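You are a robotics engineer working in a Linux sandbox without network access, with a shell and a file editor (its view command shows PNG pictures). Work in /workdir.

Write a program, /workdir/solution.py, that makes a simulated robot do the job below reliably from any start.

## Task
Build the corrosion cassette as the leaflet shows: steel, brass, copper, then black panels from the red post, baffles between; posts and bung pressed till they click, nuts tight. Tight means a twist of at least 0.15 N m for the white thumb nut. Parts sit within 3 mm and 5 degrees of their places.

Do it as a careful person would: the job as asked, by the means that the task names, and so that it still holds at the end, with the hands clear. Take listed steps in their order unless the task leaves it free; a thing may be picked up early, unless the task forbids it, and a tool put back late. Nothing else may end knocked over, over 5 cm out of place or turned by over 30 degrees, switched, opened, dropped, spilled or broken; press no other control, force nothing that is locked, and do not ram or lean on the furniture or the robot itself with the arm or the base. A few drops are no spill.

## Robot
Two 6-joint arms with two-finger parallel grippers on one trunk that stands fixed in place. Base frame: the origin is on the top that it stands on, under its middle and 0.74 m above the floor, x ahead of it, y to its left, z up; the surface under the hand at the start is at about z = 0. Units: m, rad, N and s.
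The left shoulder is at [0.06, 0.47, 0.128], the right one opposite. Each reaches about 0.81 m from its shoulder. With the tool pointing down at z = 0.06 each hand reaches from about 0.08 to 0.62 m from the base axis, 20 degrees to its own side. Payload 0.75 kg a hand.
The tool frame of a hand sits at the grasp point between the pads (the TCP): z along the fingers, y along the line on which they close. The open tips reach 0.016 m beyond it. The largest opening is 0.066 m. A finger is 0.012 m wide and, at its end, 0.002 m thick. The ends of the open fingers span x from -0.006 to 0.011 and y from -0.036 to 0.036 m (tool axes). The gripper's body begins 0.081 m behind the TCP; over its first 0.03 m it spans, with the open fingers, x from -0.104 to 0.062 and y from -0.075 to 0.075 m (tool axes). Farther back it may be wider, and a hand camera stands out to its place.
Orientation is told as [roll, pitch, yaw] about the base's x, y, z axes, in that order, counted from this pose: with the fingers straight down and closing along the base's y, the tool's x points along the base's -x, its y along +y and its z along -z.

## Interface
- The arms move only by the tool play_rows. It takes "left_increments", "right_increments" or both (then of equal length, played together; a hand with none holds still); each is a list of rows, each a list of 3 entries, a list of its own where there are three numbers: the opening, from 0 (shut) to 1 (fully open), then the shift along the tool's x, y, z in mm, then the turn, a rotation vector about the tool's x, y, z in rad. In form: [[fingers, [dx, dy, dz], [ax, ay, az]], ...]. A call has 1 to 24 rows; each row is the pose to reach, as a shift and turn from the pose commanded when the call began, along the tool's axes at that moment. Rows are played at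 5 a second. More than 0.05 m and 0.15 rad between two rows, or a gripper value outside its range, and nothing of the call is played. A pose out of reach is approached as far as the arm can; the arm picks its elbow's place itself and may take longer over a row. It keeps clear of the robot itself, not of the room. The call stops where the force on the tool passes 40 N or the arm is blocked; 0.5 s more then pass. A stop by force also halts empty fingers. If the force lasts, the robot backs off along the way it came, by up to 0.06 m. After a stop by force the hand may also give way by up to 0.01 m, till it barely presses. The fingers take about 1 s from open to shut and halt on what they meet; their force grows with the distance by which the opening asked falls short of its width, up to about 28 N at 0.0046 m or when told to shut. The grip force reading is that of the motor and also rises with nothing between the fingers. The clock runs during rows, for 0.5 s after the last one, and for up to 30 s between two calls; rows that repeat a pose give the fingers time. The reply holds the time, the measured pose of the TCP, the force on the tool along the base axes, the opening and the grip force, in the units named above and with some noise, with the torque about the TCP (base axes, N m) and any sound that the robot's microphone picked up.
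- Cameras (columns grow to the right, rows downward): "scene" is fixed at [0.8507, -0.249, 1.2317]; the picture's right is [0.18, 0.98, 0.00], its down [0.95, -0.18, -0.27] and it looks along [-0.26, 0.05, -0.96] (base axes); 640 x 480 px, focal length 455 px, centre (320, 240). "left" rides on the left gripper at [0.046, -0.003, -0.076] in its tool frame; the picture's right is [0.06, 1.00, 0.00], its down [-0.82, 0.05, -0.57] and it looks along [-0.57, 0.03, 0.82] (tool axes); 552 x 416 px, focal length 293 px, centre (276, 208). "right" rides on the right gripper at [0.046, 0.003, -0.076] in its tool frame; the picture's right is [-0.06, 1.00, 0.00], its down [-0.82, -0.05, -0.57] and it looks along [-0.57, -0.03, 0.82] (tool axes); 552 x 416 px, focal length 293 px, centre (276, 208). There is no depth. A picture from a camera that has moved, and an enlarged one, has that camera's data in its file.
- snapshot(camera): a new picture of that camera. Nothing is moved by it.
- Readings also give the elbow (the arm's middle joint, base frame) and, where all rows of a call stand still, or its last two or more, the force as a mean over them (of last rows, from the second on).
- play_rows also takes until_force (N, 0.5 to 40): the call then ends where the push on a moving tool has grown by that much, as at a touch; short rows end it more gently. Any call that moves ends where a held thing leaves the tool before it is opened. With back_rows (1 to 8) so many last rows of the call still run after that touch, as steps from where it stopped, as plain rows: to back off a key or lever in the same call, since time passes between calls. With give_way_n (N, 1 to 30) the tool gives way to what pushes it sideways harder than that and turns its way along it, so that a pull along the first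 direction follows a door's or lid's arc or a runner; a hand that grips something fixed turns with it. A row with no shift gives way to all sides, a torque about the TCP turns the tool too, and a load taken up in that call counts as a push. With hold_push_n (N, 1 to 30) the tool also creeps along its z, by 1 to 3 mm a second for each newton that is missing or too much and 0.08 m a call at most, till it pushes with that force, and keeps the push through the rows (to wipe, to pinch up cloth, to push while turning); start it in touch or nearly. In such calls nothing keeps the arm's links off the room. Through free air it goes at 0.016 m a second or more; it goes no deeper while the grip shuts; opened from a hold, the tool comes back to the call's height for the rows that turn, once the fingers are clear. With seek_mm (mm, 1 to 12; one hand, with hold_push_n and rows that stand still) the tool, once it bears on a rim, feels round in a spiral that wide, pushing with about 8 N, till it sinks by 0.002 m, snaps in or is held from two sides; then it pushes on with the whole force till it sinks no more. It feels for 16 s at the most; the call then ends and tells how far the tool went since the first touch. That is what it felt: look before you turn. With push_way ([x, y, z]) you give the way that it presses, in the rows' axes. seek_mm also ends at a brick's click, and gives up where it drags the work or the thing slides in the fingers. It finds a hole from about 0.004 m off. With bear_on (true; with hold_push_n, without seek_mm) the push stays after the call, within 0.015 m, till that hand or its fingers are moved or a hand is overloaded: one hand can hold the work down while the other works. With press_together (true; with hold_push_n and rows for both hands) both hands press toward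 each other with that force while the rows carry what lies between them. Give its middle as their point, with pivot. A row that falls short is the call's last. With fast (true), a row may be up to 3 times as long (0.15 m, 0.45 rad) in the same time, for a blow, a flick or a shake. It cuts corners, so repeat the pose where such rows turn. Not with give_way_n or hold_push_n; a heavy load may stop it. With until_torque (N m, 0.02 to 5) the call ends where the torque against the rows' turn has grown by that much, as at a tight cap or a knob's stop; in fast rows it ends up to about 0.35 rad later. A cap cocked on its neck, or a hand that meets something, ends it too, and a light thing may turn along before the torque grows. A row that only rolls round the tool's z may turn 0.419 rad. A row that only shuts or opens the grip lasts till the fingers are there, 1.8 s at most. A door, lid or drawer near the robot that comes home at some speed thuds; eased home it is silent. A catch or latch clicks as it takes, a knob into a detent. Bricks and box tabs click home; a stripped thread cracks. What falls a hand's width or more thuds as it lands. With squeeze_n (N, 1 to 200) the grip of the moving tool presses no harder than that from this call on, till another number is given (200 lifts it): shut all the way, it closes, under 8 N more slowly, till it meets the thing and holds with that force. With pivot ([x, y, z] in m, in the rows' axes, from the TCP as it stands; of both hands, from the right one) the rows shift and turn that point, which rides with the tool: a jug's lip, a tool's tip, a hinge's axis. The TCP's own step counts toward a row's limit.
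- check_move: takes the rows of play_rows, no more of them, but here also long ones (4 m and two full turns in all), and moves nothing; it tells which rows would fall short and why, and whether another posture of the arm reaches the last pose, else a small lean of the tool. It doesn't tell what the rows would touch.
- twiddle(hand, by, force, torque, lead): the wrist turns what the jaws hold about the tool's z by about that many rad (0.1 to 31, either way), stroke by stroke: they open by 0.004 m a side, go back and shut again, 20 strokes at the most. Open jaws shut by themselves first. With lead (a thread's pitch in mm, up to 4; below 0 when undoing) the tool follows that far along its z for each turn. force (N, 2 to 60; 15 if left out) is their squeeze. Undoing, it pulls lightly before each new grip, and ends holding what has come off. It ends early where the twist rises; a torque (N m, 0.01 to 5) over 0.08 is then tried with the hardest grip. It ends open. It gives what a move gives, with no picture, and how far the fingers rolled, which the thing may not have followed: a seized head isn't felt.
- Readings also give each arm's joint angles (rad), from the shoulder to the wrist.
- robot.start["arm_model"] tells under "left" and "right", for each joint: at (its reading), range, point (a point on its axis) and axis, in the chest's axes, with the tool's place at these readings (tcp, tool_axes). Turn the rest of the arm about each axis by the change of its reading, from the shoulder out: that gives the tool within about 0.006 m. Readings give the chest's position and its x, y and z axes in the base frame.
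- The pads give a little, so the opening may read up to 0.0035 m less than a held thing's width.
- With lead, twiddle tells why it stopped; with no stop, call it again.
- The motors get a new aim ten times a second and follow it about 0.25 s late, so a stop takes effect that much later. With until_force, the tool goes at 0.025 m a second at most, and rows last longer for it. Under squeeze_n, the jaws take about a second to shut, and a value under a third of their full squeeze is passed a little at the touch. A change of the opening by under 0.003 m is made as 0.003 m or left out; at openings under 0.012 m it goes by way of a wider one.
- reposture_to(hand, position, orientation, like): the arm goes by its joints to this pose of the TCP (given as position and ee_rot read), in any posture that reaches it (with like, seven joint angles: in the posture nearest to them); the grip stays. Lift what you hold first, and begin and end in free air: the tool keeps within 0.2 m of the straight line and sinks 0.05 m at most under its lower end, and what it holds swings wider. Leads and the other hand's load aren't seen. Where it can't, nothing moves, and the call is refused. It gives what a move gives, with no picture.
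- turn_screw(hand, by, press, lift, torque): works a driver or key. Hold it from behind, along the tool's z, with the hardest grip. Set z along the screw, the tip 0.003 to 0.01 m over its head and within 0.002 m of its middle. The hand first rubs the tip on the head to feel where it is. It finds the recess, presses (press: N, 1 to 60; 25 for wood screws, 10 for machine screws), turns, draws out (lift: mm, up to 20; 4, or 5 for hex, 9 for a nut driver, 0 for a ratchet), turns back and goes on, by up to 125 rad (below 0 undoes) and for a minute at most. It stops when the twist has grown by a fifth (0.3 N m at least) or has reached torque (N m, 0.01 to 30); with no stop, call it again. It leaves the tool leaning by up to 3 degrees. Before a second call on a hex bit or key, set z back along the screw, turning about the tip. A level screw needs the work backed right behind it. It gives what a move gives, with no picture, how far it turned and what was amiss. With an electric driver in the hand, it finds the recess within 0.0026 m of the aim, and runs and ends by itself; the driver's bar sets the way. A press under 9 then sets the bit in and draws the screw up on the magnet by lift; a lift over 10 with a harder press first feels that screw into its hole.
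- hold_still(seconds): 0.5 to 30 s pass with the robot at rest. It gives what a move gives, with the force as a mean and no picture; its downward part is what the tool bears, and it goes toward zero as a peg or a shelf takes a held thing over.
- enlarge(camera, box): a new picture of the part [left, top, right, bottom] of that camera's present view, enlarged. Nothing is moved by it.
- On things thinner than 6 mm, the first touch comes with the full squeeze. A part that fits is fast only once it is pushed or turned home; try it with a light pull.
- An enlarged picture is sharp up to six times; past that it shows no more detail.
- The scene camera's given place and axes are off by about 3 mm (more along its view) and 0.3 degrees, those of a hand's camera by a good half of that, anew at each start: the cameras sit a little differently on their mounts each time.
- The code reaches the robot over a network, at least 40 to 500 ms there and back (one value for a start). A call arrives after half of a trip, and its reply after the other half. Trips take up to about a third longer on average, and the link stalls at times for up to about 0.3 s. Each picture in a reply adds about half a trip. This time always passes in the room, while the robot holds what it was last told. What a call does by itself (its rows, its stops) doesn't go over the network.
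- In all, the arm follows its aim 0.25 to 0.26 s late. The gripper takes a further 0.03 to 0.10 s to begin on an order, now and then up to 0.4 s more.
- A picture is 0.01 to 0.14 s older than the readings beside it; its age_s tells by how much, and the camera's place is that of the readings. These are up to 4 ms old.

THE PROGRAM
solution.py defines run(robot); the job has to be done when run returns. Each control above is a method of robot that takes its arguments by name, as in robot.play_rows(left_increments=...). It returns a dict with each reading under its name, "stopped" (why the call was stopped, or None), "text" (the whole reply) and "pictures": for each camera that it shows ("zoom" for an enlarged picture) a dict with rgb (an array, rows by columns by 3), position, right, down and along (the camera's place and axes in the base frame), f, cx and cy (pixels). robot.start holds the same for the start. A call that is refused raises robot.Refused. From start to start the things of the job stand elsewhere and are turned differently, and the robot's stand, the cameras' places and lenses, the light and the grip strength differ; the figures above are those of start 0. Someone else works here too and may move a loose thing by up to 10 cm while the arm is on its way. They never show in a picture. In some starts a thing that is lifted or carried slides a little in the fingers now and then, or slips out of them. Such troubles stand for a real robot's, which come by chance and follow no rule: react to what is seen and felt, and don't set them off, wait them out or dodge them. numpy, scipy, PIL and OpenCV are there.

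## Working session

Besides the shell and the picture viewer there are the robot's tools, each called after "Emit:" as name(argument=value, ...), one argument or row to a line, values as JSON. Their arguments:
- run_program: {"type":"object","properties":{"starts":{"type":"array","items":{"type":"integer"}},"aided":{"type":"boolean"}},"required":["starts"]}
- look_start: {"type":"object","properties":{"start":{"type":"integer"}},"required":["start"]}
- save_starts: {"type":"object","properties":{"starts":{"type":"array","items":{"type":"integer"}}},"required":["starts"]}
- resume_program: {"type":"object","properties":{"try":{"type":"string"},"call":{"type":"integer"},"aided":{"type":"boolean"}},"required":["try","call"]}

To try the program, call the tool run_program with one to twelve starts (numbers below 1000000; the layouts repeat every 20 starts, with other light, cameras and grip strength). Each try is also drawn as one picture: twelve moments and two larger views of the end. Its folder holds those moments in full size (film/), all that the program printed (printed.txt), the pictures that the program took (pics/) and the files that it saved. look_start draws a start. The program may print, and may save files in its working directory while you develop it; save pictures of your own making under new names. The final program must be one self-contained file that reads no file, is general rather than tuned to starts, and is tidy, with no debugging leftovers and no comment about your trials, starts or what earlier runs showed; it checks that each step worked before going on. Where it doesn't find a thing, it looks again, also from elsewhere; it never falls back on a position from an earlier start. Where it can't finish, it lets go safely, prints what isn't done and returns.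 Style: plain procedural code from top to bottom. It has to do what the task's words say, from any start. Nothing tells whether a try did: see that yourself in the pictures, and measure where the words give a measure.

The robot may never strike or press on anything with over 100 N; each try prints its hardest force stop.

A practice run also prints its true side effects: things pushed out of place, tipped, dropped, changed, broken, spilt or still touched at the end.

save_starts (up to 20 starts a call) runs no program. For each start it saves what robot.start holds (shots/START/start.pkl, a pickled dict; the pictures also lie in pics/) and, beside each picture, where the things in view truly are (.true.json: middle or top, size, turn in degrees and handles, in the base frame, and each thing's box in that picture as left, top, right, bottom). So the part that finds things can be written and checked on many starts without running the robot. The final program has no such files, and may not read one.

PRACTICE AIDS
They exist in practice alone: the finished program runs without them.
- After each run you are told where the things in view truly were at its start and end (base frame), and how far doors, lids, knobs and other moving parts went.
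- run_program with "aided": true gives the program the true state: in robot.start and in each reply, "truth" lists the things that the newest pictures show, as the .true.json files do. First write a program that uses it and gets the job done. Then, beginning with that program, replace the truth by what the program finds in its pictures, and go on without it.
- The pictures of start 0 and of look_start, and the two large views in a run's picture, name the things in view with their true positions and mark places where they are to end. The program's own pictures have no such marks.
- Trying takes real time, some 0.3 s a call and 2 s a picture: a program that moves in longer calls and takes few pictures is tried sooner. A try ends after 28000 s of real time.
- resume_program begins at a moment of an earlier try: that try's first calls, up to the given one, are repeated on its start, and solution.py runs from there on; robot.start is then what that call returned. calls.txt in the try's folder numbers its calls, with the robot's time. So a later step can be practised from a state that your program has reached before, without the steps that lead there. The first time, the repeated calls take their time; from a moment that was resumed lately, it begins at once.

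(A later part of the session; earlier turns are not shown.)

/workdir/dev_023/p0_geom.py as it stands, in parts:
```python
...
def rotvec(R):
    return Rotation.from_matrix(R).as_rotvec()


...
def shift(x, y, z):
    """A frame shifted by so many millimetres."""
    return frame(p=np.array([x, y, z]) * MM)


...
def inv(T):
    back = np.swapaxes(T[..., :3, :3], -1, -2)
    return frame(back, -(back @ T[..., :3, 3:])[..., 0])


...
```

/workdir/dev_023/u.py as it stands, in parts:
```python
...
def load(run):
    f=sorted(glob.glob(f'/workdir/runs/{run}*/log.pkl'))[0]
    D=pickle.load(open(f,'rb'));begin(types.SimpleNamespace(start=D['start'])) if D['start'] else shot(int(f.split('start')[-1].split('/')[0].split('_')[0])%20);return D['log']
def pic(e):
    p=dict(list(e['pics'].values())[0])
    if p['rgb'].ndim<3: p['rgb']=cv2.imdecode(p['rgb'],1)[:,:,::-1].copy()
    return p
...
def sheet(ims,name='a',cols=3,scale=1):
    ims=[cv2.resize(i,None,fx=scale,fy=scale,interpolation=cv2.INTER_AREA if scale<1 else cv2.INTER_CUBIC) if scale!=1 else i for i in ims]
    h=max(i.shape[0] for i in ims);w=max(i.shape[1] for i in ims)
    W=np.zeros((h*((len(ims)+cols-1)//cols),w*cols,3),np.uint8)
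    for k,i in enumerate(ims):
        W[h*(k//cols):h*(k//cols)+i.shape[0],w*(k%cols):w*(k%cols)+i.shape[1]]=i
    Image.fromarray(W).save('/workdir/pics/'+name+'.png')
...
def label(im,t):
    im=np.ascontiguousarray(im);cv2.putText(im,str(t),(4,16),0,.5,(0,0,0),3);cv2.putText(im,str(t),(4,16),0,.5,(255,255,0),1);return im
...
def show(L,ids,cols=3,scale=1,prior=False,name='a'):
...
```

```bash
cd /workdir/dev; cat s3.txt; for s in 140 159; do echo == $s; n=$(grep -n TROUBLE ../runs/024_start$s/log.txt | head -1 | cut -d: -f1); [ -z "$n" ] && n=$(grep -n "take_stock_again" ../runs/024_start$s/log.txt | head -1 | cut -d: -f1); sed -n "$((n-14)),$((n+45))p" ../runs/024_start$s/log.txt | cut -c1-170; done
```

```text
L0 bun[14]L30>0R45>45 rai[10]L15R38>45 rai[4]L30>30 pan[0]R30>30 pan[3]R30>30 pan[3]R30>30 pan[4]R30>30 pan[4]R30>30 pan[5]R30>30b.6 pan[7]R30L28>45 pan[7]R30L34>45 pan[8]R15L59>60 pan[7]R30L18>45 pan[7]R30L25>45 pos[6]L60R59>30 pos[0]L15>15 kee[5]L45>45 nut[6]L15>15R15>15!r15/140! nut[1]L45>45!l30/120! tag[12]R15L73>75  104 s
L1 bun[12]L15>15R45>45 rai[11]L32R35>30 rai[7]L30R29>30 pan[0]R0>0 pan[3]R15>15 pan[3]R15>15 pan[3]R15>15 pan[3]R30>30 pan[4]R15>15 pan[8]R15>15b.6 pan[8]R30L70>60 pan[8]R15L29>60 pan[8]R30L73>60 pan[8]R30L48>45 pos[6]L60R44>30 pos[1]L45>45 kee[7]L30R13>30 nut[6]L15>15R30>30!r0/180! nut[1]L45>45!l45/70! tag[5]R30>30  72 s
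L2 bun[14]R30>0R45>45 rai[7]L30R20>30 rai[7]L45>45b.6 pan[0]R0>0 pan[2]R0>0 pan[2]R0>0 pan[2]R0>0 pan[2]R0>0 pan[3]R15>15 pan[3]R15>15 pan[3]R15>15 pan[3]R30>30 pan[5]R30>30 pan[12]R15L40R45>45 pos[6]L60R71>30 pos[0]L30>30 kee[7]L45R48>30 nut[7]L15>15R15>15!r0/180! nut[1]L45>45!l30/90! tag[3]R22>22  67 s
L3 bun[22]L45>45L30>30R45>45 rai[3]R30>30 rai[7]L30R7>30 pan[0]R0>0 pan[2]R0>0 pan[2]R0>0 pan[2]R0>0 pan[2]R0>0 pan[2]R15>15 pan[2]R0>0 pan[3]R0>0 pan[6]R0>0 pan[8]R15L29>60 pan[7]R30L78>60 pos[6]L60R52>30 pos[1]L45>45 kee[7]L45R5>30 nut[6]L30>30R15>15!r0/180! nut[1]L45>45!l30/60! tag[1]R15>15  71 s
L4 bun[15]L30>30R45>45 rai[10]L15>15b.5 rai[3]L30>30 pan[0]R30>30 pan[3]R30>30 pan[3]R30>30 pan[3]R30>30 pan[4]R30>30 pan[4]R60>60 pan[4]R45>45 pan[6]R30>30b.6 pan[4]R60>60 pan[7]R45>45 pan[7]R30L56>60 pos[6]L60R47>30 pos[0]L0>0 kee[3]L30>30 nut[6]L15>15R30>30!r30/90! nut[1]L45>45!l0/180! tag[6]R45L37>23  51 s
L5 bun[13]L30>30R45>45 rai[4]L15>15 rai[9]L49>45 pan[1]R30>30 pan[4]R30>30 pan[3]R45>45 pan[3]R60>60 pan[4]R45>45 pan[3]R60>60 pan[5]R45>45 pan[7]R30L20>45 pan[7]R30L35>45 pan[7]R30L36>45 pan[7]R30L16>60 pos[6]L60R49>30 pos[0]L0>0 kee[3]L30>30 nut[3]L60>60!r30/80! nut[0]L0>0!l0/180! tag[6]R45L37>22  53 s
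L6 bun[14]L30>0R45>45 rai[4]L30>30 rai[3]L30>30 pan[0]R15>15 pan[3]R15>15 pan[2]R30>30 pan[3]R15>15 pan[4]R30>30 pan[3]R60>60 pan[5]R45>45 pan[7]R30L35>45 pan[7]R15L37>60 pan[7]R30L51>45 pan[7]R30L51>45 pos[5]L45>45 pos[0]L15>15 kee[3]L30>30 nut[2]L60>60!r0/180! nut[1]L15>15!l0/180! tag[7]R45L38>23  58 s
L7 bun[15]L30>30R45>45 rai[4]L30>30 rai[3]L30>30 pan[0]R15>15 pan[2]R15>15 pan[3]R15>15 pan[3]R30>30 pan[4]R30>30 pan[4]R45>45 pan[5]R45>45 pan[7]R30L57>45 pan[7]R15L19>60 pan[7]R30L15>45 pan[7]R30L39>45 pos[6]L60R51>30 pos[0]L0>0 kee[3]L30>30 nut[2]L60>60!r0/180! nut[1]L15>15!l0/180! tag[7]R45L33>22  56 s
L8 bun[24]L60b.5>30R45>45 rai[9]L15R54>45 rai[4]L45>45 pan[0]R30>30 pan[3]R30>30 pan[3]R30>30 pan[4]R30>30 pan[4]R30>30 pan[8]R30>30b.6 pan[11]R30L31>45 pan[8]R30L60>45 pan[8]R15L20>60 pan[7]R30L12>45 pan[7]R30L43>45 pos[6]L60R73>30 pos[0]L30>30 kee[7]L45>45 nut[7]L15>15R15>15!r30/130! nut[1]L30>30!l30/110! tag[13]R15L38>75  75 s
L9 bun[13]L0>45R45>45 rai[10]L15R61>45 rai[3]L45>45 pan[0]R15>15 pan[2]R30>30 pan[2]R30>30 pan[3]R30>30 pan[3]R30>30 pan[4]R30>30 pan[4]R45>45 pan[7]R30L37>45 pan[7]R15L36>60 pan[7]R30L12>45 pan[7]R30L45>45 pos[6]L60R58>30 pos[0]L15>15 kee[5]L45>45 nut[6]L15>15R15>15!r15/150! nut[1]L15>15!l30/120! tag[9]R30L31>30  75 s
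L10 bun[13]L30>30R45>45 rai[5]L45>45 rai[4]L30>30 pan[0]R15>15 pan[2]R0>0 pan[2]R0>0 pan[3]R15>15 pan[3]R15>15 pan[3]R30>30 pan[3]R30>30 pan[3]R30>30 pan[3]R30>30 pan[5]R60>60 pan[7]R30L37>45 pos[6]L60R52>30 pos[0]L15>15 kee[3]L45>45 nut[6]L15>15R15>15!r0/180! nut[1]L15>15!l30/140! tag[6]R38>38  75 s
L11 bun[14]L30>0R45>45 rai[9]L15R41>45 rai[20]L37R88L72>45 pan[0]R15>15 pan[3]R15>15 pan[2]R15>15 pan[2]R15>15 pan[3]R15>15 pan[3]R30>30 pan[4]R30>30 pan[5]R30>30 pan[8]R15L32>60 pan[7]R30L37>45 pan[8]R15L32>60 pos[6]L60R52>30 pos[0]L15>15 kee[3]L45>45 nut[6]L15>15R15>15!r0/180! nut[1]L15>15!l30/130! tag[8]R30L48>30  83 s
L12 bun[14]L30>30R45>45 rai[12]L0R40L54>45 rai[3]L30>30 pan[1]R30>30 pan[3]R30>30 pan[3]R30>30 pan[3]R60>60 pan[4]R45>45 pan[4]R60>60 pan[4]R45>45 pan[12]R30L30R43>45 pan[8]R30L46>45 pan[8]R30L41>45 pan[7]R30L53>60 pos[6]L60R57>30 pos[0]L15>15 kee[4]L30>30 nut[6]L15>15R30>30!r30/90! nut[1]L15>15!l15/150! tag[7]R45L20>22  77 s
L13 bun[13]L45>45R45>45 rai[5]L45>45 rai[3]L30>30 pan[0]R30>30 pan[3]R30>30 pan[3]R30>30 pan[5]R30>30 pan[7]R45>45 pan[7]R15L55>60 pan[7]R15L20>60 pan[7]R30L22>45 pan[7]R30L29>45 pan[7]R30L23>45 pan[7]R30L41>45 pos[6]L60R34>30 pos[0]L15>15 kee[4]L45>45 nut[8]L60>60b.6!r30/120! nut[1]L15>15!l30/130! tag[9]R30L6>30  59 s
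L14 bun[12]L45>45 rai[4]L30>30 rai[3]L30>30 pan[0]R30>30 pan[3]R30>30 pan[3]R30>30 pan[3]R30>30 pan[3]R30>30 pan[3]R30>30 pan[3]R45>45 pan[4]R30>30 pan[3]R60>60 pan[4]R60>60 pan[5]R60>60 pos[6]L60R48>30 pos[0]L0>0 kee[2]L30>30 nut[6]L60>60b.6!r30/110! nut[1]L0>0!l0/180! tag[6]R45L19>22  42 s
L15 bun[14]L45>45R45>45 rai[10]L15R42>45 rai[3]L45>45 pan[0]R15>15 pan[2]R0>0 pan[2]R0>0 pan[2]R15>15 pan[3]R15>15 pan[3]R30>30 pan[2]R15>15 pan[3]R15>15 pan[3]R30>30 pan[3]R30>30 pan[4]R30>30 pos[6]L60R41>30 pos[0]L15>15 kee[3]L45>45 nut[6]L15>15R0>0!r0/180! nut[1]L15>15!l30/120! tag[7]R38>38  65 s
L16 bun[18]L30b.6>15R45>45 rai[10]L15R16>45 rai[4]L45>45 pan[0]R0>0 pan[3]R15>15 pan[2]R0>0 pan[2]R0>0 pan[3]R15>15 pan[2]R15>15 pan[2]R30>30 pan[3]R30>30 pan[5]R30>30 pan[7]R30L30>45 pan[7]R15L73>60 pos[6]L60R69>30 pos[0]L30>30 kee[7]L45R65>30 nut[5]L15>15R15>15!r0/180! nut[1]L30>30!l30/90! tag[4]R30>30  66 s
L17 bun[13]L45>45R60>30 rai[4]L30>30 rai[3]L30>30 pan[0]R30>30 pan[3]R30>30 pan[3]R30>30 pan[4]R30>30 pan[4]R45>45 pan[6]R45>45 pan[5]R45>45 pan[7]R30L40>45 pan[7]R60L58>15 pan[7]R30L65>45 pan[7]R30L48>45 pos[6]L60R70>30 pos[0]L0>0 kee[3]L30>30 nut[3]L60>60!r30/140! nut[1]L15>15!l0/180! tag[7]R45L31>23  61 s
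L18 bun[13]L47>45R45>45 rai[7]L30>30b.6 rai[3]L30>30 pan[0]R0>0 pan[2]R0>0 pan[2]R0>0 pan[2]R15>15 pan[2]R30>30 pan[2]R30>30 pan[3]R30>30 pan[4]R30>30 pan[5]R30>30 pan[7]R30L25>45 pan[7]R30L43>45 pos[6]L60R34>30 pos[0]L15>15 kee[2]L45>45 nut[5]L60>60b.5!r0/180! nut[1]L15>15!l15/140! tag[5]R30>30b.6  53 s
L19 bun[14]L45>0R45>45 rai[11]L15R61>45 rai[22]L46b.6R57L93>30 pan[0]R30>30 pan[3]R30>30 pan[3]R30>30 pan[4]R30>30 pan[5]R45>45 pan[7]R15L29R31L50>45 pan[7]R15L51>60 pan[7]R30L21>45 pan[7]R30L59>45 pan[7]R30L34>45 pan[7]R30L22>45 pos[6]L60R36>30 pos[0]L15>15 kee[4]L30>30 nut[8]L15>15R15>15!r30/120! nut[1]L15>15!l30/130! tag[9]R30L35>30  66 s
== 140
[306]   fit right base True 0.96 350 [-0.1, 0.2, -0.0] [0.1, 0.1, -0.0]
[306]   fit right panel 2 True 0.99 133 [0.7, 0.2, -0.2] [0.2, -1.2, 0.1]
[306] < lower True [0.7, -0.6, 0.2] 0.9 tilt 30 bend 1.06
[309]   fit left base True 0.95 350 [-0.0, -0.0, 0.0] [-0.1, -0.1, 0.0]
[309]   fit left panel 2 True 0.99 241 [-0.5, 0.1, 0.2] [0.3, 1.0, -0.3]
[310]   fit right base True 0.96 350 [0.1, -0.1, 0.3] [-0.0, 0.0, 0.1]
[310]   fit right panel 2 True 1.0 158 [0.9, -0.1, -0.3] [0.1, -1.1, 0.1]
[310] < insert None [0.9, -0.8, 0.1] 0.6
[310] STEP 6 brass panel t 520.8 real 624
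[310] > close_in right panel 1  0.0
[312]   fit right rack True 0.99 350 [-0.4, 0.5, 0.1] [-0.3, 0.4, -0.0]
[312]   fit right panel 1 True 1.0 136 [1.7, -0.1, -0.1] [0.1, -1.6, -0.0]
[315] < close_in True tilt 30 bend 1.94 w 2.0 [-1.7, -0.6, -0.5]
[316] STOP stopped in row 6 (right hand): the held thing left the tool; the commanded pose is now the measured one
[316] > take_stock_again
[329]   fit scene base True 0.91 350 [-0.0, 0.1, -0.0] [0.1, -0.1, 0.1]
[329]   fit scene board True 0.94 350 [0.2, -0.2, 0.4] [0.2, 0.0, -0.1]
[329]   fit scene rack True 0.89 350 [-0.3, -1.5, 0.6] [-0.1, 0.1, 0.2]
[329]   fit scene panel 0 True 0.92 87 [-0.2, 0.1, 0.1] [-0.0, 0.0, -0.0]
[329]   fit scene panel 4 True 0.96 85 [-0.2, 0.1, 0.1] [-0.0, 0.0, -0.1]
[329]   fit scene panel 5 True 0.97 85 [0.0, -0.2, -0.0] [0.0, -0.0, 0.2]
[329]   fit scene panel 7 True 0.94 84 [-0.0, 0.4, 0.0] [0.0, -0.3, 0.1]
[329]   fit scene panel 8 True 0.89 83 [-0.2, -0.0, 0.0] [0.0, 0.0, 0.1]
[329]   fit scene panel 10 True 0.95 84 [-0.1, -0.1, -0.0] [-0.1, 0.1, 0.2]
[329]   fit scene panel 11 True 0.89 80 [-0.1, 0.1, 0.0] [-0.0, -0.1, 0.2]
[329]   fit scene tag True 0.98 54 [0.0, -0.0, 0.0] [-0.0, 0.1, 0.0]
[329]   fit scene keeper True 0.91 350 [0.1, 0.1, -0.2] [0.0, -0.1, 0.0]
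[329]   fit scene red post True 0.97 120 [-0.3, 0.0, 0.0] [0.1, 0.1, 0.0]
[329]   fit scene green post True 0.99 117 [-0.3, 0.1, 0.0] [-0.0, 0.0, 0.0]
[329]   fit scene nut 1 True 0.98 121 [-0.0, 0.0, 0.2] [-0.5, 0.1, -0.0]
[329]   fit scene nut 2 True 0.94 119 [0.0, -0.0, 0.2] [0.1, 0.2, 0.0]
[329] > find_loose panel 1 
[330]   fit scene panel 1 False 0.58 194 [0.4, 0.8, 0.2] [0.6, -3.0, 0.6]
[331]   fit scene panel 1 False 0.58 169 [0.2, 0.6, 0.5] [0.1, 0.8, 1.0]
[331] < find_loose False [442.0, -332.0, 21.0] [-0.0, -1.0, -0.03]
[331] STEP 6 brass panel t 549.5 real 653
[331] > close_in right panel 11  0.0
[334]   fit right rack True 0.94 350 [-0.8, 0.8, 0.7] [0.8, -0.3, 0.1]
[334]   fit right panel 11 True 0.97 140 [-0.2, 0.1, 0.0] [-0.1, 0.6, -0.2]
[340] < close_in True tilt 30 bend 1.13 w 2.0 [-0.1, 0.5, -0.5]
[342]   fit right panel 11 True 1.0 126 [0.4, 0.4, -0.5] [0.1, -1.2, -0.0]
[342] > insert panel 11 
[346]   fit left base True 0.91 350 [-0.5, 0.4, -0.7] [-0.0, 0.0, 0.1]
[346]   fit left panel 11 True 0.98 209 [-1.8, 0.4, 0.2] [-0.4, 1.8, -0.7]
[347]   fit right base True 0.93 350 [0.1, -0.4, -0.0] [0.1, 0.1, -0.2]
[347]   fit right panel 11 True 0.95 157 [0.4, -0.1, -0.1] [-0.0, -0.4, 0.8]
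[350]   fit left base True 0.93 350 [-0.3, 0.1, -0.1] [-0.1, 0.2, -0.2]
[350]   fit left panel 11 True 0.96 220 [0.1, 0.2, -0.2] [-0.3, -0.1, -0.0]
[351]   fit right base True 0.93 321 [-0.1, 0.5, 0.1] [0.1, 0.1, -0.1]
[351]   fit right panel 11 True 0.98 155 [-0.1, 0.2, -0.2] [-0.1, 0.0, 0.1]
[351] > lower panel 11  
[357]   fit left base True 0.97 342 [0.1, -0.3, 0.0] [-0.1, 0.0, 0.0]
[357]   fit left panel 11 True 0.96 174 [0.4, -0.1, 0.7] [-0.4, 0.3, 0.6]
[358]   fit right base True 0.96 328 [0.3, 0.3, 0.3] [0.0, 0.1, -0.1]
[358]   fit right panel 11 True 0.96 138 [-0.4, -0.0, -0.7] [0.2, -0.1, -0.4]
[358] < lower True [-0.3, -0.5, 0.5] 0.6 tilt 30 bend 0.95
[361]   fit left base True 0.94 350 [-0.2, 0.1, -0.2] [-0.0, -0.0, -0.0]
[361]   fit left panel 11 True 0.98 237 [-0.2, 0.3, 1.6] [0.1, -0.1, 0.0]
[362]   fit right base True 0.92 350 [0.1, -0.1, 0.6] [0.1, 0.1, 0.0]
[362]   fit right panel 11 True 0.98 169 [0.9, 0.1, 0.7] [-0.1, 0.5, -0.1]
== 159
[514]   fit left base True 0.84 350 [0.3, -0.2, -0.1] [-0.2, -0.0, 0.2]
[514]   fit left panel 7 True 0.99 101 [-0.0, 0.0, 0.1] [0.2, -0.1, -0.3]
[514] < lower True [0.1, -0.1, -0.1] 0.1 tilt 61 bend 1.21
[517]   fit right base True 0.97 271 [0.1, 0.1, -0.2] [0.0, 0.0, -0.1]
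[517]   fit right panel 7 True 0.98 205 [-0.8, 1.4, -0.3] [0.4, -0.1, -1.0]
[518]   fit left base True 0.85 350 [0.0, 0.5, 0.0] [0.1, -0.0, 0.0]
[518]   fit left panel 7 True 0.9 132 [0.7, -0.6, 0.7] [-0.0, -0.3, 0.8]
[518] < insert None [0.0, -0.1, -0.2] 0.4
[518] STEP 10 copper panel t 860.1 real 1111
[518] > close_in right panel 8  0.0
[520]   fit right rack True 0.98 350 [-0.2, 1.1, 0.7] [0.4, 0.3, -0.2]
[520]   fit right panel 8 True 0.94 194 [-0.6, -0.1, -0.0] [-0.4, 0.5, -0.3]
[524] < close_in True tilt 30 bend 1.34 w 2.2 [-0.3, 0.4, 0.2]
[525] STOP stopped in row 7 (right hand): the held thing left the tool; the commanded pose is now the measured one
[525] > take_stock_again
[537]   fit scene base True 0.88 350 [-0.1, 0.4, -0.3] [0.0, 0.1, -0.0]
[537]   fit scene board True 0.94 350 [0.1, -0.3, 0.0] [0.2, -0.1, -0.1]
[537]   fit scene rack True 0.85 350 [0.2, -0.2, -0.2] [-0.1, 0.0, 0.0]
[537]   fit scene panel 4 True 0.9 93 [-0.2, -0.1, 0.0] [-0.1, -0.1, 0.1]
[537]   fit scene panel 5 True 0.98 93 [-0.1, -0.2, 0.0] [-0.1, -0.0, 0.2]
[537]   fit scene panel 10 True 0.84 93 [-0.1, -0.1, 0.0] [-0.1, 0.1, 0.4]
[537]   fit scene tag True 0.9 57 [-0.2, -0.0, 0.0] [-0.2, 0.1, 0.1]
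[537]   fit scene keeper True 0.96 350 [0.1, 0.3, -0.2] [0.0, -0.2, -0.0]
[537]   fit scene red post True 0.99 126 [-0.3, 0.1, 0.1] [0.0, 0.1, -0.0]
[537]   fit scene green post True 0.99 127 [-0.2, 0.1, 0.0] [0.0, 0.1, 0.0]
[537]   fit scene nut 1 True 0.99 133 [0.1, 0.2, 0.0] [0.3, -0.6, -0.0]
[537]   fit scene nut 2 True 0.94 124 [-0.0, -0.0, 0.0] [-0.1, 0.2, 0.0]
[537] > find_loose panel 8 
[538]   fit scene panel 8 False 0.59 210 [0.1, 0.6, -0.4] [0.3, -1.8, -0.1]
[539]   fit scene panel 8 False 0.53 124 [-0.2, -0.0, 0.1] [0.8, -0.4, 4.2]
[539] < find_loose False [591.0, -377.0, 22.0] [-0.01, 1.0, -0.04]
[539] STEP 10 copper panel t 888.5 real 1142
[539] > take_stock_again
[548]   fit scene base True 0.86 350 [-0.0, 0.2, -0.3] [0.1, 0.1, 0.0]
[548]   fit scene board True 0.92 350 [-0.0, -0.2, 0.0] [0.2, -0.1, -0.0]
[548]   fit scene rack True 0.87 350 [-0.0, 0.0, -0.1] [-0.1, 0.0, -0.0]
[548]   fit scene panel 4 True 0.91 93 [-0.1, 0.0, 0.0] [-0.0, 0.1, 0.0]
[548]   fit scene panel 5 True 0.96 93 [-0.0, -0.1, -0.0] [-0.1, 0.0, 0.1]
[548]   fit scene panel 10 True 0.84 93 [-0.0, -0.0, -0.0] [-0.0, 0.1, 0.2]
[548]   fit scene tag True 0.95 56 [-0.1, -0.0, 0.0] [-0.1, 0.2, 0.1]
[548]   fit scene keeper True 0.96 350 [0.1, 0.3, -0.2] [0.0, -0.2, -0.0]
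[548]   fit scene red post True 0.99 127 [-0.2, 0.1, 0.1] [0.0, 0.1, -0.0]
[548]   fit scene green post True 1.0 127 [-0.1, 0.1, 0.0] [0.0, 0.1, -0.0]
[548]   fit scene nut 1 True 0.97 133 [0.1, 0.1, 0.1] [0.1, -0.5, 0.0]
[548]   fit scene nut 2 True 0.94 124 [-0.0, -0.0, 0.0] [-0.1, 0.2, -0.0]
[548] > find_loose panel 8 
[549]   fit scene panel 8 False 0.5 118 [-0.4, 1.7, -0.0] [-0.1, 2.6, 0.9]
[550]   fit scene panel 8 False 0.51 176 [-0.2, -1.0, 0.1] [-0.2, 0.6, -4.6]
[550] < find_loose False [584.0, -316.0, 22.0] [-0.0, -1.0, 0.04]
[550] STEP 10 copper panel t 895.4 real 1153
[550] > take_stock_again
[559]   fit scene base True 0.87 350 [-0.0, 0.1, -0.3] [0.1, 0.1, 0.0]
[559]   fit scene board True 0.92 350 [0.0, -0.1, 0.1] [0.2, -0.0, -0.0]
[559]   fit scene rack True 0.86 350 [0.0, -0.0, -0.0] [-0.1, 0.0, 0.0]
[559]   fit scene panel 4 True 0.91 94 [-0.1, 0.0, 0.0] [-0.0, 0.1, 0.0]
[559]   fit scene panel 5 True 0.96 93 [-0.1, -0.0, 0.0] [-0.1, 0.0, 0.0]
[559]   fit scene panel 10 True 0.85 93 [-0.1, -0.0, 0.0] [-0.1, 0.0, 0.1]
[559]   fit scene tag True 0.95 56 [-0.1, -0.0, 0.0] [-0.1, 0.1, 0.1]
[559]   fit scene keeper True 0.97 350 [0.1, 0.2, -0.2] [0.0, -0.1, -0.0]
[559]   fit scene red post True 0.99 128 [-0.2, 0.1, 0.0] [0.0, 0.1, -0.0]
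```

```bash
cd /workdir/dev; rm -f ../pics/a.png; cat > t35.py <<'EOF'
exec(open('u.py').read())
ims=[]
for run,k,ids in (('024_start140',315,(311,329)),('024_start159',524,(519,537))):
    L=load(run)
    for j in (k-1,k):
        e=L[j];print(j,e['name'],len(e['args'].get('right_increments',[])),e['r']['text'][:900].replace('\n',' | '))
    for j in ids: ims.append(label(pic(L[j])['rgb'].copy(),f'{run} {j}'))
sheet(ims,'a',2)
EOF
python3 t35.py; grep -n "STEP 19" ../runs/024_start148/log.txt | head -2; n=$(grep -n "STEP 19" ../runs/024_start148/log.txt | head -1 | cut -d: -f1); sed -n "$n,$((n+75))p" ../runs/024_start148/log.txt | cut -c1-150
```

```text
314 play_rows 3 time_s: 529.4 | left_position: [0.4966, 0.0005, 0.1121] | left_ee_rot: [-0.943, 0.186, 0.017] | left_wrist_force: [-3.3, 2.0, 1.3] | left_mean force: [-3.69, 2.29, 0.86] | left_wrist_torque: [0.0, -0.02, 0.0] | left_width: 0.066 | left_grasp_force: 0.1 | left_joint angles: [0.593, 0.801, 0.0, 0.993, 0.986, 1.054, 0.318] | left_elbow: [0.273, 0.326, 0.2938] | right_position: [0.4557, -0.3161, 0.0648] | right_ee_rot: [-0.021, 0.549, -3.121] | right_wrist_force: [-1.7, -1.6, 1.8] | right_mean force: [-3.22, -1.58, 1.97] | right_wrist_torque: [-0.11, 0.2, -0.13] | right_width: 0.002 | right_grasp_force: 33.3 | right_joint angles: [0.469, 0.105, 0.0, 2.131, -0.508, 0.443, -2.29] | right_elbow: [0.1409, -0.429, 0.42] | right joints allow a turn about the tool's z of: [5.236, -0.698] | chest position: [-0.0001, 0.0001, 0.1281] | chest axes: [[1.0, 0.0, 0.0], [0.0, 1.0, 0.0], [0.0, 0.0, 1.0]]
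315 play_rows 7 time_s: 531.7 | left_position: [0.4966, 0.0006, 0.1119] | left_ee_rot: [-0.943, 0.189, 0.019] | left_wrist_force: [-4.9, 2.2, -0.7] | left_wrist_torque: [-0.12, -0.01, 0.15] | left_width: 0.066 | left_grasp_force: 0.0 | left_joint angles: [0.593, 0.803, 0.0, 0.993, 0.986, 1.056, 0.319] | left_elbow: [0.273, 0.326, 0.2938] | right_position: [0.4558, -0.3158, 0.1008] | right_ee_rot: [-0.025, 0.552, -3.122] | right_wrist_force: [0.0, 0.8, -0.2] | right_wrist_torque: [-0.15, 0.12, -0.04] | right_width: 0.0 | right_grasp_force: 26.5 | right_joint angles: [0.468, 0.033, 0.0, 2.08, -0.405, 0.548, -2.405] | right_elbow: [0.1219, -0.439, 0.426] | right joints allow a turn about the tool's z of: [5.411, -0.524] | chest position: [-0.0001, 0.0001, 0.1281] | chest axes: [[1.0, 0.0, 0.0], [0.0, 1.0, 0.0], [0.0, 0.0, 1.0]] | stopped in row 6 (right hand): the held thing left the tool; the commanded pose is now the measured one
523 play_rows 3 time_s: 872.0 | left_position: [0.4369, 0.0322, 0.1092] | left_ee_rot: [0.024, -1.082, -0.065] | left_wrist_force: [3.1, -7.6, -3.9] | left_mean force: [3.59, -6.58, -4.18] | left_wrist_torque: [-0.02, -0.06, -0.21] | left_width: 0.0083 | left_grasp_force: 0.0 | left_joint angles: [1.134, 0.574, 0.0, 1.501, -1.3, 0.953, 1.854] | left_elbow: [0.1501, 0.2772, 0.348] | right_position: [0.6104, -0.3604, 0.0655] | right_ee_rot: [-0.017, -0.531, -0.019] | right_wrist_force: [-11.9, -2.8, 0.8] | right_mean force: [-12.01, -2.78, 0.82] | right_wrist_torque: [0.1, -0.01, 0.04] | right_width: 0.0022 | right_grasp_force: 27.9 | right_joint angles: [0.251, 0.485, 0.0, 1.525, -0.258, 0.637, 0.443] | right_elbow: [0.2471, -0.4221, 0.366] | right joints allow a turn about the tool's z of: [2.618, -3.491] | chest position: [-0.0001, -0.0001, 0.128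] | chest axes: [[1.0, 0.0, 0.0], [0.0, 1.0, 0.0], [0.0, 0.0, 1.0]]
524 play_rows 7 time_s: 874.6 | left_position: [0.4366, 0.0324, 0.1092] | left_ee_rot: [0.028, -1.08, -0.068] | left_wrist_force: [-0.6, 3.3, -0.5] | left_wrist_torque: [-0.06, -0.04, -0.22] | left_width: 0.0083 | left_grasp_force: 0.0 | left_joint angles: [1.134, 0.572, 0.0, 1.501, -1.297, 0.953, 1.85] | left_elbow: [0.1501, 0.2772, 0.348] | right_position: [0.6109, -0.3611, 0.1018] | right_ee_rot: [-0.018, -0.538, -0.023] | right_wrist_force: [2.0, -1.0, 0.5] | right_wrist_torque: [0.01, 0.21, -0.07] | right_width: 0.0 | right_grasp_force: 22.3 | right_joint angles: [0.25, 0.436, 0.0, 1.478, -0.236, 0.724, 0.414] | right_elbow: [0.235, -0.4251, 0.375] | right joints allow a turn about the tool's z of: [2.618, -3.491] | chest position: [-0.0001, -0.0001, 0.128] | chest axes: [[1.0, 0.0, 0.0], [0.0, 1.0, 0.0], [0.0, 0.0, 1.0]] | stopped in row 7 (right hand): the held thing left the tool; the commanded pose is now the measured one
968:[1091] STEP 19 purple tag t 2383.8 real 3340
1052:[1234] STEP 19 purple tag t 2594.2 real 3932
[1091] STEP 19 purple tag t 2383.8 real 3340
[1091] > close_in right tag  0.0
[1093]   fit right rack True 0.79 350 [-0.2, 0.5, 2.0] [-0.4, 0.1, -0.0]
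[1093]   fit right tag True 0.98 76 [-0.1, -0.3, 0.6] [0.6, -0.1, 0.0]
[1096] < close_in True tilt 15 bend 1.81 w 1.7 [0.4, -0.4, -1.0]
[1098]   fit right tag True 0.96 80 [0.6, -0.1, -1.2] [-0.1, -0.1, 0.3]
[1098] > hand_over tag 
[1100]   fit right tag True 1.0 77 [-0.6, 0.6, -0.7] [0.6, 1.3, -0.3]
[1100] > close_in left tag  0.0
[1103]   fit left base True 0.92 290 [-1.0, 1.7, 0.4] [-0.3, -0.0, -0.2]
[1103]   fit left rack True 0.88 285 [1.2, -0.8, -0.1] [0.2, 0.0, -0.0]
[1103]   fit left tag True 1.0 117 [2.1, -0.7, 1.4] [-0.4, -3.9, 0.0]
[1106] < close_in True tilt 40 bend 1.51 w 1.7 [0.6, -0.6, -0.3]
[1109]   fit left tag True 1.0 99 [-1.8, 0.1, 0.8] [0.2, 1.7, 2.1]
[1109] > insert tag 
[1112]   fit right base True 0.84 274 [-0.3, 1.1, -0.5] [0.1, -0.2, 0.0]
[1112]   fit right tag True 1.0 187 [-0.6, 0.1, -0.9] [-0.3, 0.9, -2.0]
[1113]   fit left base True 0.99 88 [-1.3, 0.6, 1.2] [0.0, 0.2, -0.3]
[1113]   fit left tag True 0.98 111 [0.0, -0.1, -0.6] [-0.1, 0.1, 0.0]
[1120]   fit right base True 0.84 300 [0.1, -0.2, -0.6] [-0.0, -0.1, -0.1]
[1120]   fit right tag True 1.0 198 [-0.5, 0.1, -0.1] [0.0, 0.3, -0.2]
[1121]   fit left base True 0.77 149 [0.2, 0.4, -0.1] [-0.1, 0.0, -0.1]
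[1121]   fit left tag True 1.0 113 [-0.2, 0.2, -0.2] [0.1, 0.0, 0.1]
[1121] > lower tag  
[1129]   fit right base True 0.8 312 [-0.6, -0.2, -0.2] [0.1, -0.0, -0.0]
[1129]   fit right tag True 0.97 189 [-0.0, -0.2, -0.3] [0.1, 0.3, -0.3]
[1130]   fit left base True 0.83 123 [1.4, 0.3, 0.2] [-0.0, 0.0, -0.0]
[1130]   fit left tag True 0.99 106 [-0.1, 0.1, -0.0] [-0.0, 0.0, 0.2]
[1131] < lower False [2.6, -0.9, 15.2] 0.7 tilt 72 bend 0.92
[1138]   fit right base True 0.86 312 [0.4, 0.0, 0.1] [-0.0, -0.1, 0.0]
[1138]   fit right tag True 0.95 190 [0.6, -0.3, -0.1] [-0.2, -0.3, 0.1]
[1139]   fit left base True 0.82 176 [-0.2, -0.3, 0.4] [-0.1, 0.1, 0.0]
[1139]   fit left tag True 1.0 114 [-0.7, -0.1, 0.5] [-0.0, 0.0, 0.1]
[1139] > lower tag  
[1147]   fit right base True 0.83 305 [0.0, 0.2, -0.3] [0.0, -0.0, 0.0]
[1147]   fit right tag True 0.94 196 [0.5, 0.1, -0.6] [-0.1, 0.1, 0.2]
[1148]   fit left base True 0.81 135 [-0.0, -0.1, -0.4] [-0.0, -0.1, -0.0]
[1148]   fit left tag True 0.99 113 [-0.5, -0.1, 0.3] [0.1, 0.0, 0.0]
[1149] < lower False [0.2, 0.6, 23.5] 1.0 tilt 73 bend 0.92
[1156]   fit right base True 0.87 303 [0.2, -0.5, -0.1] [-0.0, -0.0, -0.1]
[1156]   fit right tag True 0.96 196 [-0.0, -0.0, 0.0] [0.1, 0.0, -0.1]
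[1157]   fit left base True 0.82 162 [-0.1, 0.0, 0.2] [-0.1, -0.0, -0.1]
[1157]   fit left tag True 1.0 119 [-0.2, 0.1, 0.2] [-0.1, -0.0, 0.1]
[1157] > lower tag  
[1165]   fit right base True 0.81 349 [0.5, -0.3, -0.3] [-0.0, 0.0, -0.0]
[1165]   fit right tag True 0.97 173 [-0.0, 0.2, -0.4] [0.3, 0.7, 0.0]
[1166]   fit left base True 0.83 135 [0.0, 0.1, 0.0] [0.1, 0.0, -0.0]
[1166]   fit left tag True 1.0 106 [-0.1, -0.1, 0.2] [-0.0, -0.1, 0.1]
[1167] < lower False [2.8, -3.5, 13.6] 1.5 tilt 71 bend 0.91
[1174]   fit right base True 0.8 302 [-0.2, 0.1, -0.2] [-0.0, -0.1, -0.0]
[1174]   fit right tag True 1.0 191 [-0.1, -0.2, -0.1] [-0.3, 0.2, -0.1]
[1175]   fit left base True 0.87 151 [0.3, 0.2, 0.6] [-0.1, 0.0, -0.1]
[1175]   fit left tag True 1.0 112 [-0.0, -0.1, 0.5] [-0.1, -0.1, 0.0]
[1175] > lower tag  
[1183]   fit right base True 0.81 333 [-0.5, -0.7, -0.1] [0.0, -0.1, -0.2]
[1183]   fit right tag True 0.99 186 [0.6, -0.1, -0.2] [-0.0, 0.1, -0.1]
[1184]   fit left base True 0.82 151 [0.0, -0.6, -0.0] [0.0, 0.0, -0.1]
[1184]   fit left tag True 1.0 105 [0.1, -0.2, -0.3] [0.0, 0.1, 0.1]
[1185] < lower False [3.9, -1.0, 13.6] 1.4 tilt 72 bend 0.91
[1192]   fit right base True 0.86 294 [-0.2, -0.1, -0.2] [-0.1, -0.1, -0.1]
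[1192]   fit right tag True 0.99 193 [-0.1, 0.1, -0.2] [0.0, -0.2, -0.1]
[1193]   fit left base True 0.78 140 [-0.4, 0.4, 0.2] [0.1, 0.0, 0.1]
[1193]   fit left tag True 0.97 121 [-0.3, 0.5, 0.2] [-0.1, -0.0, 0.2]
[1193] > lower tag  
[1201]   fit right base True 0.83 322 [-0.7, -0.6, -0.1] [-0.0, -0.0, -0.3]
[1201]   fit right tag True 1.0 198 [-0.1, 0.0, 0.4] [0.1, -0.0, -0.3]
[1202]   fit left base True 0.79 166 [0.0, -0.2, -0.4] [0.1, -0.0, 0.1]
[1202]   fit left tag True 1.0 114 [-0.1, -0.2, -0.4] [0.0, 0.1, 0.2]
[1203] < lower False [0.6, 1.0, 22.6] 1.6 tilt 71 bend 0.88
[1210]   fit right base True 0.85 265 [-0.7, -0.3, -0.5] [-0.0, -0.0, -0.1]
[1210]   fit right tag True 0.97 193 [0.0, -0.1, -0.0] [-0.1, -0.2, 0.2]
[1211]   fit left base True 0.79 129 [0.0, -0.1, 0.3] [-0.1, 0.0, -0.2]
[1211]   fit left tag True 1.0 115 [-0.2, 0.1, 0.2] [-0.1, -0.0, 0.0]
[1211] > lower tag  
[1219]   fit right base True 0.85 295 [-0.8, -0.8, -0.3] [-0.0, -0.0, -0.2]
[1219]   fit right tag True 0.97 198 [-0.4, -0.1, 0.4] [-0.0, 0.1, -0.0]
```

```bash
cd /workdir/dev; cat t30.py; rm -f ../pics/a.png; cat > t36.py <<'EOF'
exec(open('u.py').read())
L=load('024_start148')
show(L,[1119,1128,1146,1164,1145+0 if L[1145]['pics'] else 1147,1147][:6],3,0.8)
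for k in list(range(1113,1150)):
    e=L[k]
    if e['name']=='play_rows' and 'left_increments' in e['args']:
        T=inv(e['where']['base']@shift(70,-52,18))@e['where']['tag']
        print(k,len(e['args']['left_increments']),np.round(T[:3,3]*1e3,1),np.round(np.degrees(rotvec(T[:3,:3])),1),e['r']['left_wrist_force'],e['r']['left_wrist_torque'],np.round(e['arm']['left']['q'],2),(e['r'].get('stopped') or '')[:60])
EOF
python3 t36.py; grep -n "lower \(True\|False\)\|STOP\|TROUBLE" ../runs/024_start148/log.txt | awk -F'[][]' '$2>1100' | cut -c1-150 | tail -45
```

```text
exec(open('u.py').read())
run,a,b,h=sys.argv[1],int(sys.argv[2]),int(sys.argv[3]),sys.argv[4]
L=load(run)
ref=sys.argv[5] if len(sys.argv)>5 else None
T0=None
for e in L[a:b]:
    if e['name']!='play_rows': continue
    r=e['last'];T=e['where'][h];B=e['where'][ref] if ref else np.eye(4);T=inv(B)@T
    if T0 is None: T0=T
    rows=e['args'].get(h+'_increments')
    print(e['n'],len(rows) if rows else '-', 'tip',np.round((T@shift(3,0,16))[:3,3]*1e3,1),'rot',np.round(np.degrees(rotvec(T[:3,:3]@T0[:3,:3].T)),1),'F',np.round(B[:3,:3].T@r[h+'_wrist_force'],1),'M',np.round(B[:3,:3].T@r[h+'_wrist_torque'],2),'w',r[h+'_width'],'cmd',np.round(rows[-1][1],1) if rows else '',(e['r'].get('stopped') or '')[:20],e['r'].get('heard') or '')
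1113 3 [ 1.3 -1.  20.5] [-0.   0.1 -0. ] [14.7, -2.8, -4.1] [0.0, 0.09, -0.41] [-0.37  1.09  0.91 -1.46  1.13  1.89] 
1114 2 [ 1.4 -1.2 20.2] [-0.   0.1  0.1] [5.6, 0.9, 0.7] [-0.1, 0.13, -0.4] [-0.37  1.09  0.91 -1.46  1.13  1.88] 
1115 2 [ 2.6 -1.6 17.8] [0.6 0.  0.6] [-2.8, 3.0, 5.7] [0.23, 0.15, -0.05] [-0.37  1.09  0.92 -1.46  1.12  1.88] 
1116 2 [ 2.6 -1.6 17.9] [0.5 0.  0.6] [-0.4, 2.1, -0.7] [-0.05, 0.1, 0.14] [-0.37  1.09  0.92 -1.46  1.12  1.88] 
1117 2 [ 2.1 -1.1 18.9] [-0.3 -0.1 -0.1] [-8.8, 4.0, 0.2] [-0.01, -0.05, 0.27] [-0.37  1.09  0.91 -1.45  1.13  1.89] 
1118 2 [ 2.  -1.2 18.8] [-0.   0.1  0.2] [-4.9, 6.4, 5.5] [-0.02, -0.03, -0.19] [-0.37  1.09  0.91 -1.46  1.13  1.89] 
1121 2 [ 1.7 -1.  18.5] [0.4 0.4 0.1] [7.7, 1.6, 1.6] [-0.07, 0.19, -0.43] [-0.37  1.09  0.91 -1.46  1.13  1.88] 
1122 2 [ 2.5 -1.6 18. ] [ 0.2 -0.   0.4] [13.3, -2.7, -3.9] [0.04, 0.14, -0.04] [-0.37  1.09  0.92 -1.45  1.12  1.88] 
1123 2 [ 2.  -2.3 18.8] [-0.4  0.3  0.3] [-10.9, 8.1, 5.3] [0.0, 0.05, 0.02] [-0.37  1.09  0.92 -1.46  1.12  1.9 ] 
1124 2 [ 2.  -0.8 17.9] [0.6 0.3 0.3] [-12.9, 7.7, 6.0] [0.09, 0.09, 0.16] [-0.37  1.09  0.91 -1.46  1.13  1.88] 
1125 2 [ 2.1 -1.  17.7] [0.5 0.2 0.2] [4.2, 3.3, 2.6] [0.05, 0.26, -0.41] [-0.37  1.09  0.91 -1.45  1.13  1.88] 
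1126 2 [ 2.3 -1.6 17.9] [0.3 0.1 0.3] [16.2, -1.5, -2.9] [-0.16, 0.31, -0.42] [-0.37  1.09  0.91 -1.45  1.12  1.88] 
1127 6 [ 2.1 -2.4 13.2] [0.2 0.5 0.5] [-2.6, 5.5, 8.7] [0.12, 0.15, -0.29] [-0.37  1.1   0.92 -1.47  1.12  1.9 ] 
1130 3 [ 2.5 -1.  15.2] [-0.3  0.4 -0.4] [14.4, -3.7, -9.3] [-0.19, -0.06, -0.22] [-0.37  1.1   0.91 -1.45  1.13  1.9 ] 
1131 2 [ 4.  -1.5 14.2] [-0.1 -0.2  0.3] [18.4, -3.6, -7.1] [-0.31, 0.2, -0.5] [-0.37  1.09  0.92 -1.45  1.11  1.9 ] 
1132 2 [ 4.  -1.1 14.5] [-0.2 -0.3  0.2] [0.4, 2.0, -8.2] [-0.25, -0.09, 0.2] [-0.37  1.09  0.92 -1.44  1.11  1.89] 
1133 2 [ 4.2 -1.4 15.7] [-0.6 -0.5 -0.1] [6.2, 0.6, -9.1] [-0.42, -0.14, 0.04] [-0.37  1.08  0.92 -1.44  1.12  1.89] 
1134 2 [ 4.3 -1.7 16.2] [-0.8 -0.6 -0.2] [3.2, 3.1, -7.6] [-0.26, -0.3, -0.09] [-0.37  1.08  0.92 -1.43  1.12  1.89] 
1135 2 [ 3.  -2.2 18.5] [-0.7 -0.1 -0. ] [-7.3, 7.7, -2.5] [0.05, -0.24, -0.01] [-0.37  1.08  0.92 -1.44  1.12  1.89] 
1136 2 [ 2.8 -2.2 19. ] [-0.6 -0.  -0. ] [4.0, 3.7, -1.4] [-0.05, -0.17, -0.34] [-0.37  1.08  0.92 -1.45  1.12  1.89] 
1139 2 [ 2.1 -1.5 19.4] [0.2 0.3 0.2] [-3.4, 6.2, 5.3] [0.24, -0.05, -0.05] [-0.37  1.09  0.92 -1.46  1.12  1.88] 
1140 2 [ 2.1 -1.6 19.3] [0.3 0.4 0.3] [-1.2, 7.6, 5.4] [-0.14, 0.25, -0.57] [-0.37  1.09  0.92 -1.46  1.12  1.88] 
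1141 2 [ 2.  -1.1 18.8] [0.6 0.4 0.4] [-7.4, 7.4, 7.5] [0.2, 0.11, 0.11] [-0.37  1.09  0.92 -1.46  1.12  1.88] 
1142 2 [ 2.  -1.2 18.9] [0.4 0.2 0.2] [-17.3, 10.9, 6.1] [0.05, 0.06, 0.21] [-0.37  1.09  0.91 -1.45  1.12  1.88] 
1143 2 [ 1.9 -1.2 19. ] [0.4 0.2 0.1] [6.3, 2.0, 2.0] [0.21, 0.14, -0.18] [-0.37  1.09  0.91 -1.45  1.12  1.88] 
1144 2 [ 1.9 -1.1 19.1] [0.3 0.3 0.1] [6.8, 2.7, 2.0] [0.21, 0.09, -0.26] [-0.37  1.09  0.91 -1.45  1.12  1.88] 
1145 6 [ 1.1 -1.7 20.2] [0.4 1.  0.4] [-4.7, 10.1, 12.2] [0.47, 0.15, 0.1] [-0.37  1.09  0.92 -1.47  1.12  1.89] 
1148 3 [-0.1  0.7 23.5] [ 0.3  0.9 -0. ] [3.7, 1.2, -8.5] [-0.12, -0.08, 0.2] [-0.37  1.08  0.92 -1.46  1.13  1.88] 
1149 2 [ 0.1  0.5 23.3] [-0.2  0.4 -0.4] [-19.8, 14.2, 8.2] [0.07, 0.0, 0.29] [-0.37  1.08  0.91 -1.45  1.13  1.88] 
1046:[1221] < lower False [-4.9, -0.6, 26.0] 0.8 tilt 71 bend 0.84
1047:[1221] TROUBLE the tag does not go into its place
1068:[1257] < lower False [1.3, -3.5, 24.7] 0.7 tilt 72 bend 0.84
1078:[1275] < lower False [3.5, -1.0, 14.0] 0.9 tilt 72 bend 0.86
1088:[1293] < lower False [2.1, 1.1, 22.7] 0.8 tilt 72 bend 0.87
1099:[1311] < lower False [4.0, -3.9, 18.9] 0.7 tilt 72 bend 0.83
1109:[1329] < lower False [3.8, -2.6, 18.6] 0.4 tilt 72 bend 0.81
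1119:[1347] < lower False [1.2, 1.2, 20.8] 0.9 tilt 72 bend 0.81
1120:[1347] TROUBLE the tag does not go into its place
1141:[1383] < lower False [2.7, -4.9, 25.4] 1.5 tilt 71 bend 0.85
1151:[1401] < lower False [3.8, -3.3, 13.7] 0.7 tilt 72 bend 0.86
1161:[1419] < lower False [-5.8, 6.1, 27.7] 1.1 tilt 72 bend 0.87
1172:[1437] < lower False [-3.9, -0.7, 25.3] 0.6 tilt 71 bend 0.83
1178:[1452] STOP stopped in row 7 (left hand): the force on the tool passed its limit at 40 N (the readings are from after the stop); the commanded po
1183:[1455] < lower False [-4.9, -0.5, 28.1] 2.2 tilt 72 bend 0.81
1196:[1474] < lower False [3.2, 1.5, 13.0] 1.3 tilt 72 bend 0.86
1197:[1474] TROUBLE the tag does not go into its place
1238:[1538] < lower False [1.4, 0.3, 21.8] 1.0 tilt 76 bend 0.87
1248:[1554] < lower False [0.4, -0.8, 18.3] 0.7 tilt 76 bend 0.85
1261:[1563] < lower False [-0.4, 0.3, 18.2] 0.9 tilt 76 bend 0.86
1272:[1575] < lower False [2.2, -1.7, 18.5] 0.7 tilt 75 bend 0.86
1285:[1594] < lower False [3.8, -1.5, 17.2] 4.2 tilt 71 bend 0.79
1295:[1612] < lower False [1.5, -0.6, 11.9] 0.4 tilt 75 bend 0.85
1296:[1612] TROUBLE the tag does not go into its place
1312:[1640] STOP stopped in row 3 (left hand): the force on the tool passed its limit at 40 N (the readings are from after the stop); the commanded po
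1317:[1644] < lower False [-4.6, -0.3, 36.0] 4.9 tilt 77 bend 0.86
1323:[1659] STOP stopped in row 5 (left hand): the force on the tool passed its limit at 40 N (the readings are from after the stop); the commanded po
1328:[1662] < lower False [-3.1, -0.6, 35.1] 2.7 tilt 76 bend 0.84
1334:[1675] STOP stopped in row 3 (left hand): the force on the tool passed its limit at 40 N (the readings are from after the stop); the commanded po
1339:[1679] < lower False [-0.7, -2.1, 34.8] 4.4 tilt 76 bend 0.85
1352:[1698] < lower False [0.1, -0.7, 18.8] 1.5 tilt 75 bend 0.85
1363:[1711] < lower False [2.1, -0.8, 17.8] 1.0 tilt 75 bend 0.85
1373:[1729] < lower False [-1.6, 1.9, 27.9] 0.5 tilt 75 bend 0.85
1374:[1729] TROUBLE the tag does not go into its place
1390:[1763] STOP stopped in row 4 (left hand): the force on the tool passed its limit at 40 N (the readings are from after the stop); the commanded po
1395:[1766] < lower False [-5.1, -1.0, 35.8] 2.3 tilt 76 bend 0.82
1401:[1781] STOP stopped in row 9 (left hand): the force on the tool passed its limit at 40 N (the readings are from after the stop); the commanded po
1406:[1784] < lower False [-3.1, -0.7, 33.6] 1.9 tilt 76 bend 0.81
1416:[1800] < lower False [-0.2, -0.8, 24.7] 1.7 tilt 76 bend 0.85
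1432:[1820] < lower False [3.1, 1.0, 24.6] 1.2 tilt 76 bend 0.85
1442:[1838] < lower False [1.5, -4.6, 22.4] 0.8 tilt 76 bend 0.82
1453:[1851] < lower False [1.0, 1.8, 16.5] 1.0 tilt 75 bend 0.84
1454:[1851] TROUBLE the tag does not go into its place
1474:[1888] < lower False [-1.3, -4.9, 32.1] 0.8 tilt 76 bend 0.82
1486:[1907] < lower True [0.9, -0.2, 2.3] 1.6 tilt 75 bend 0.84
```

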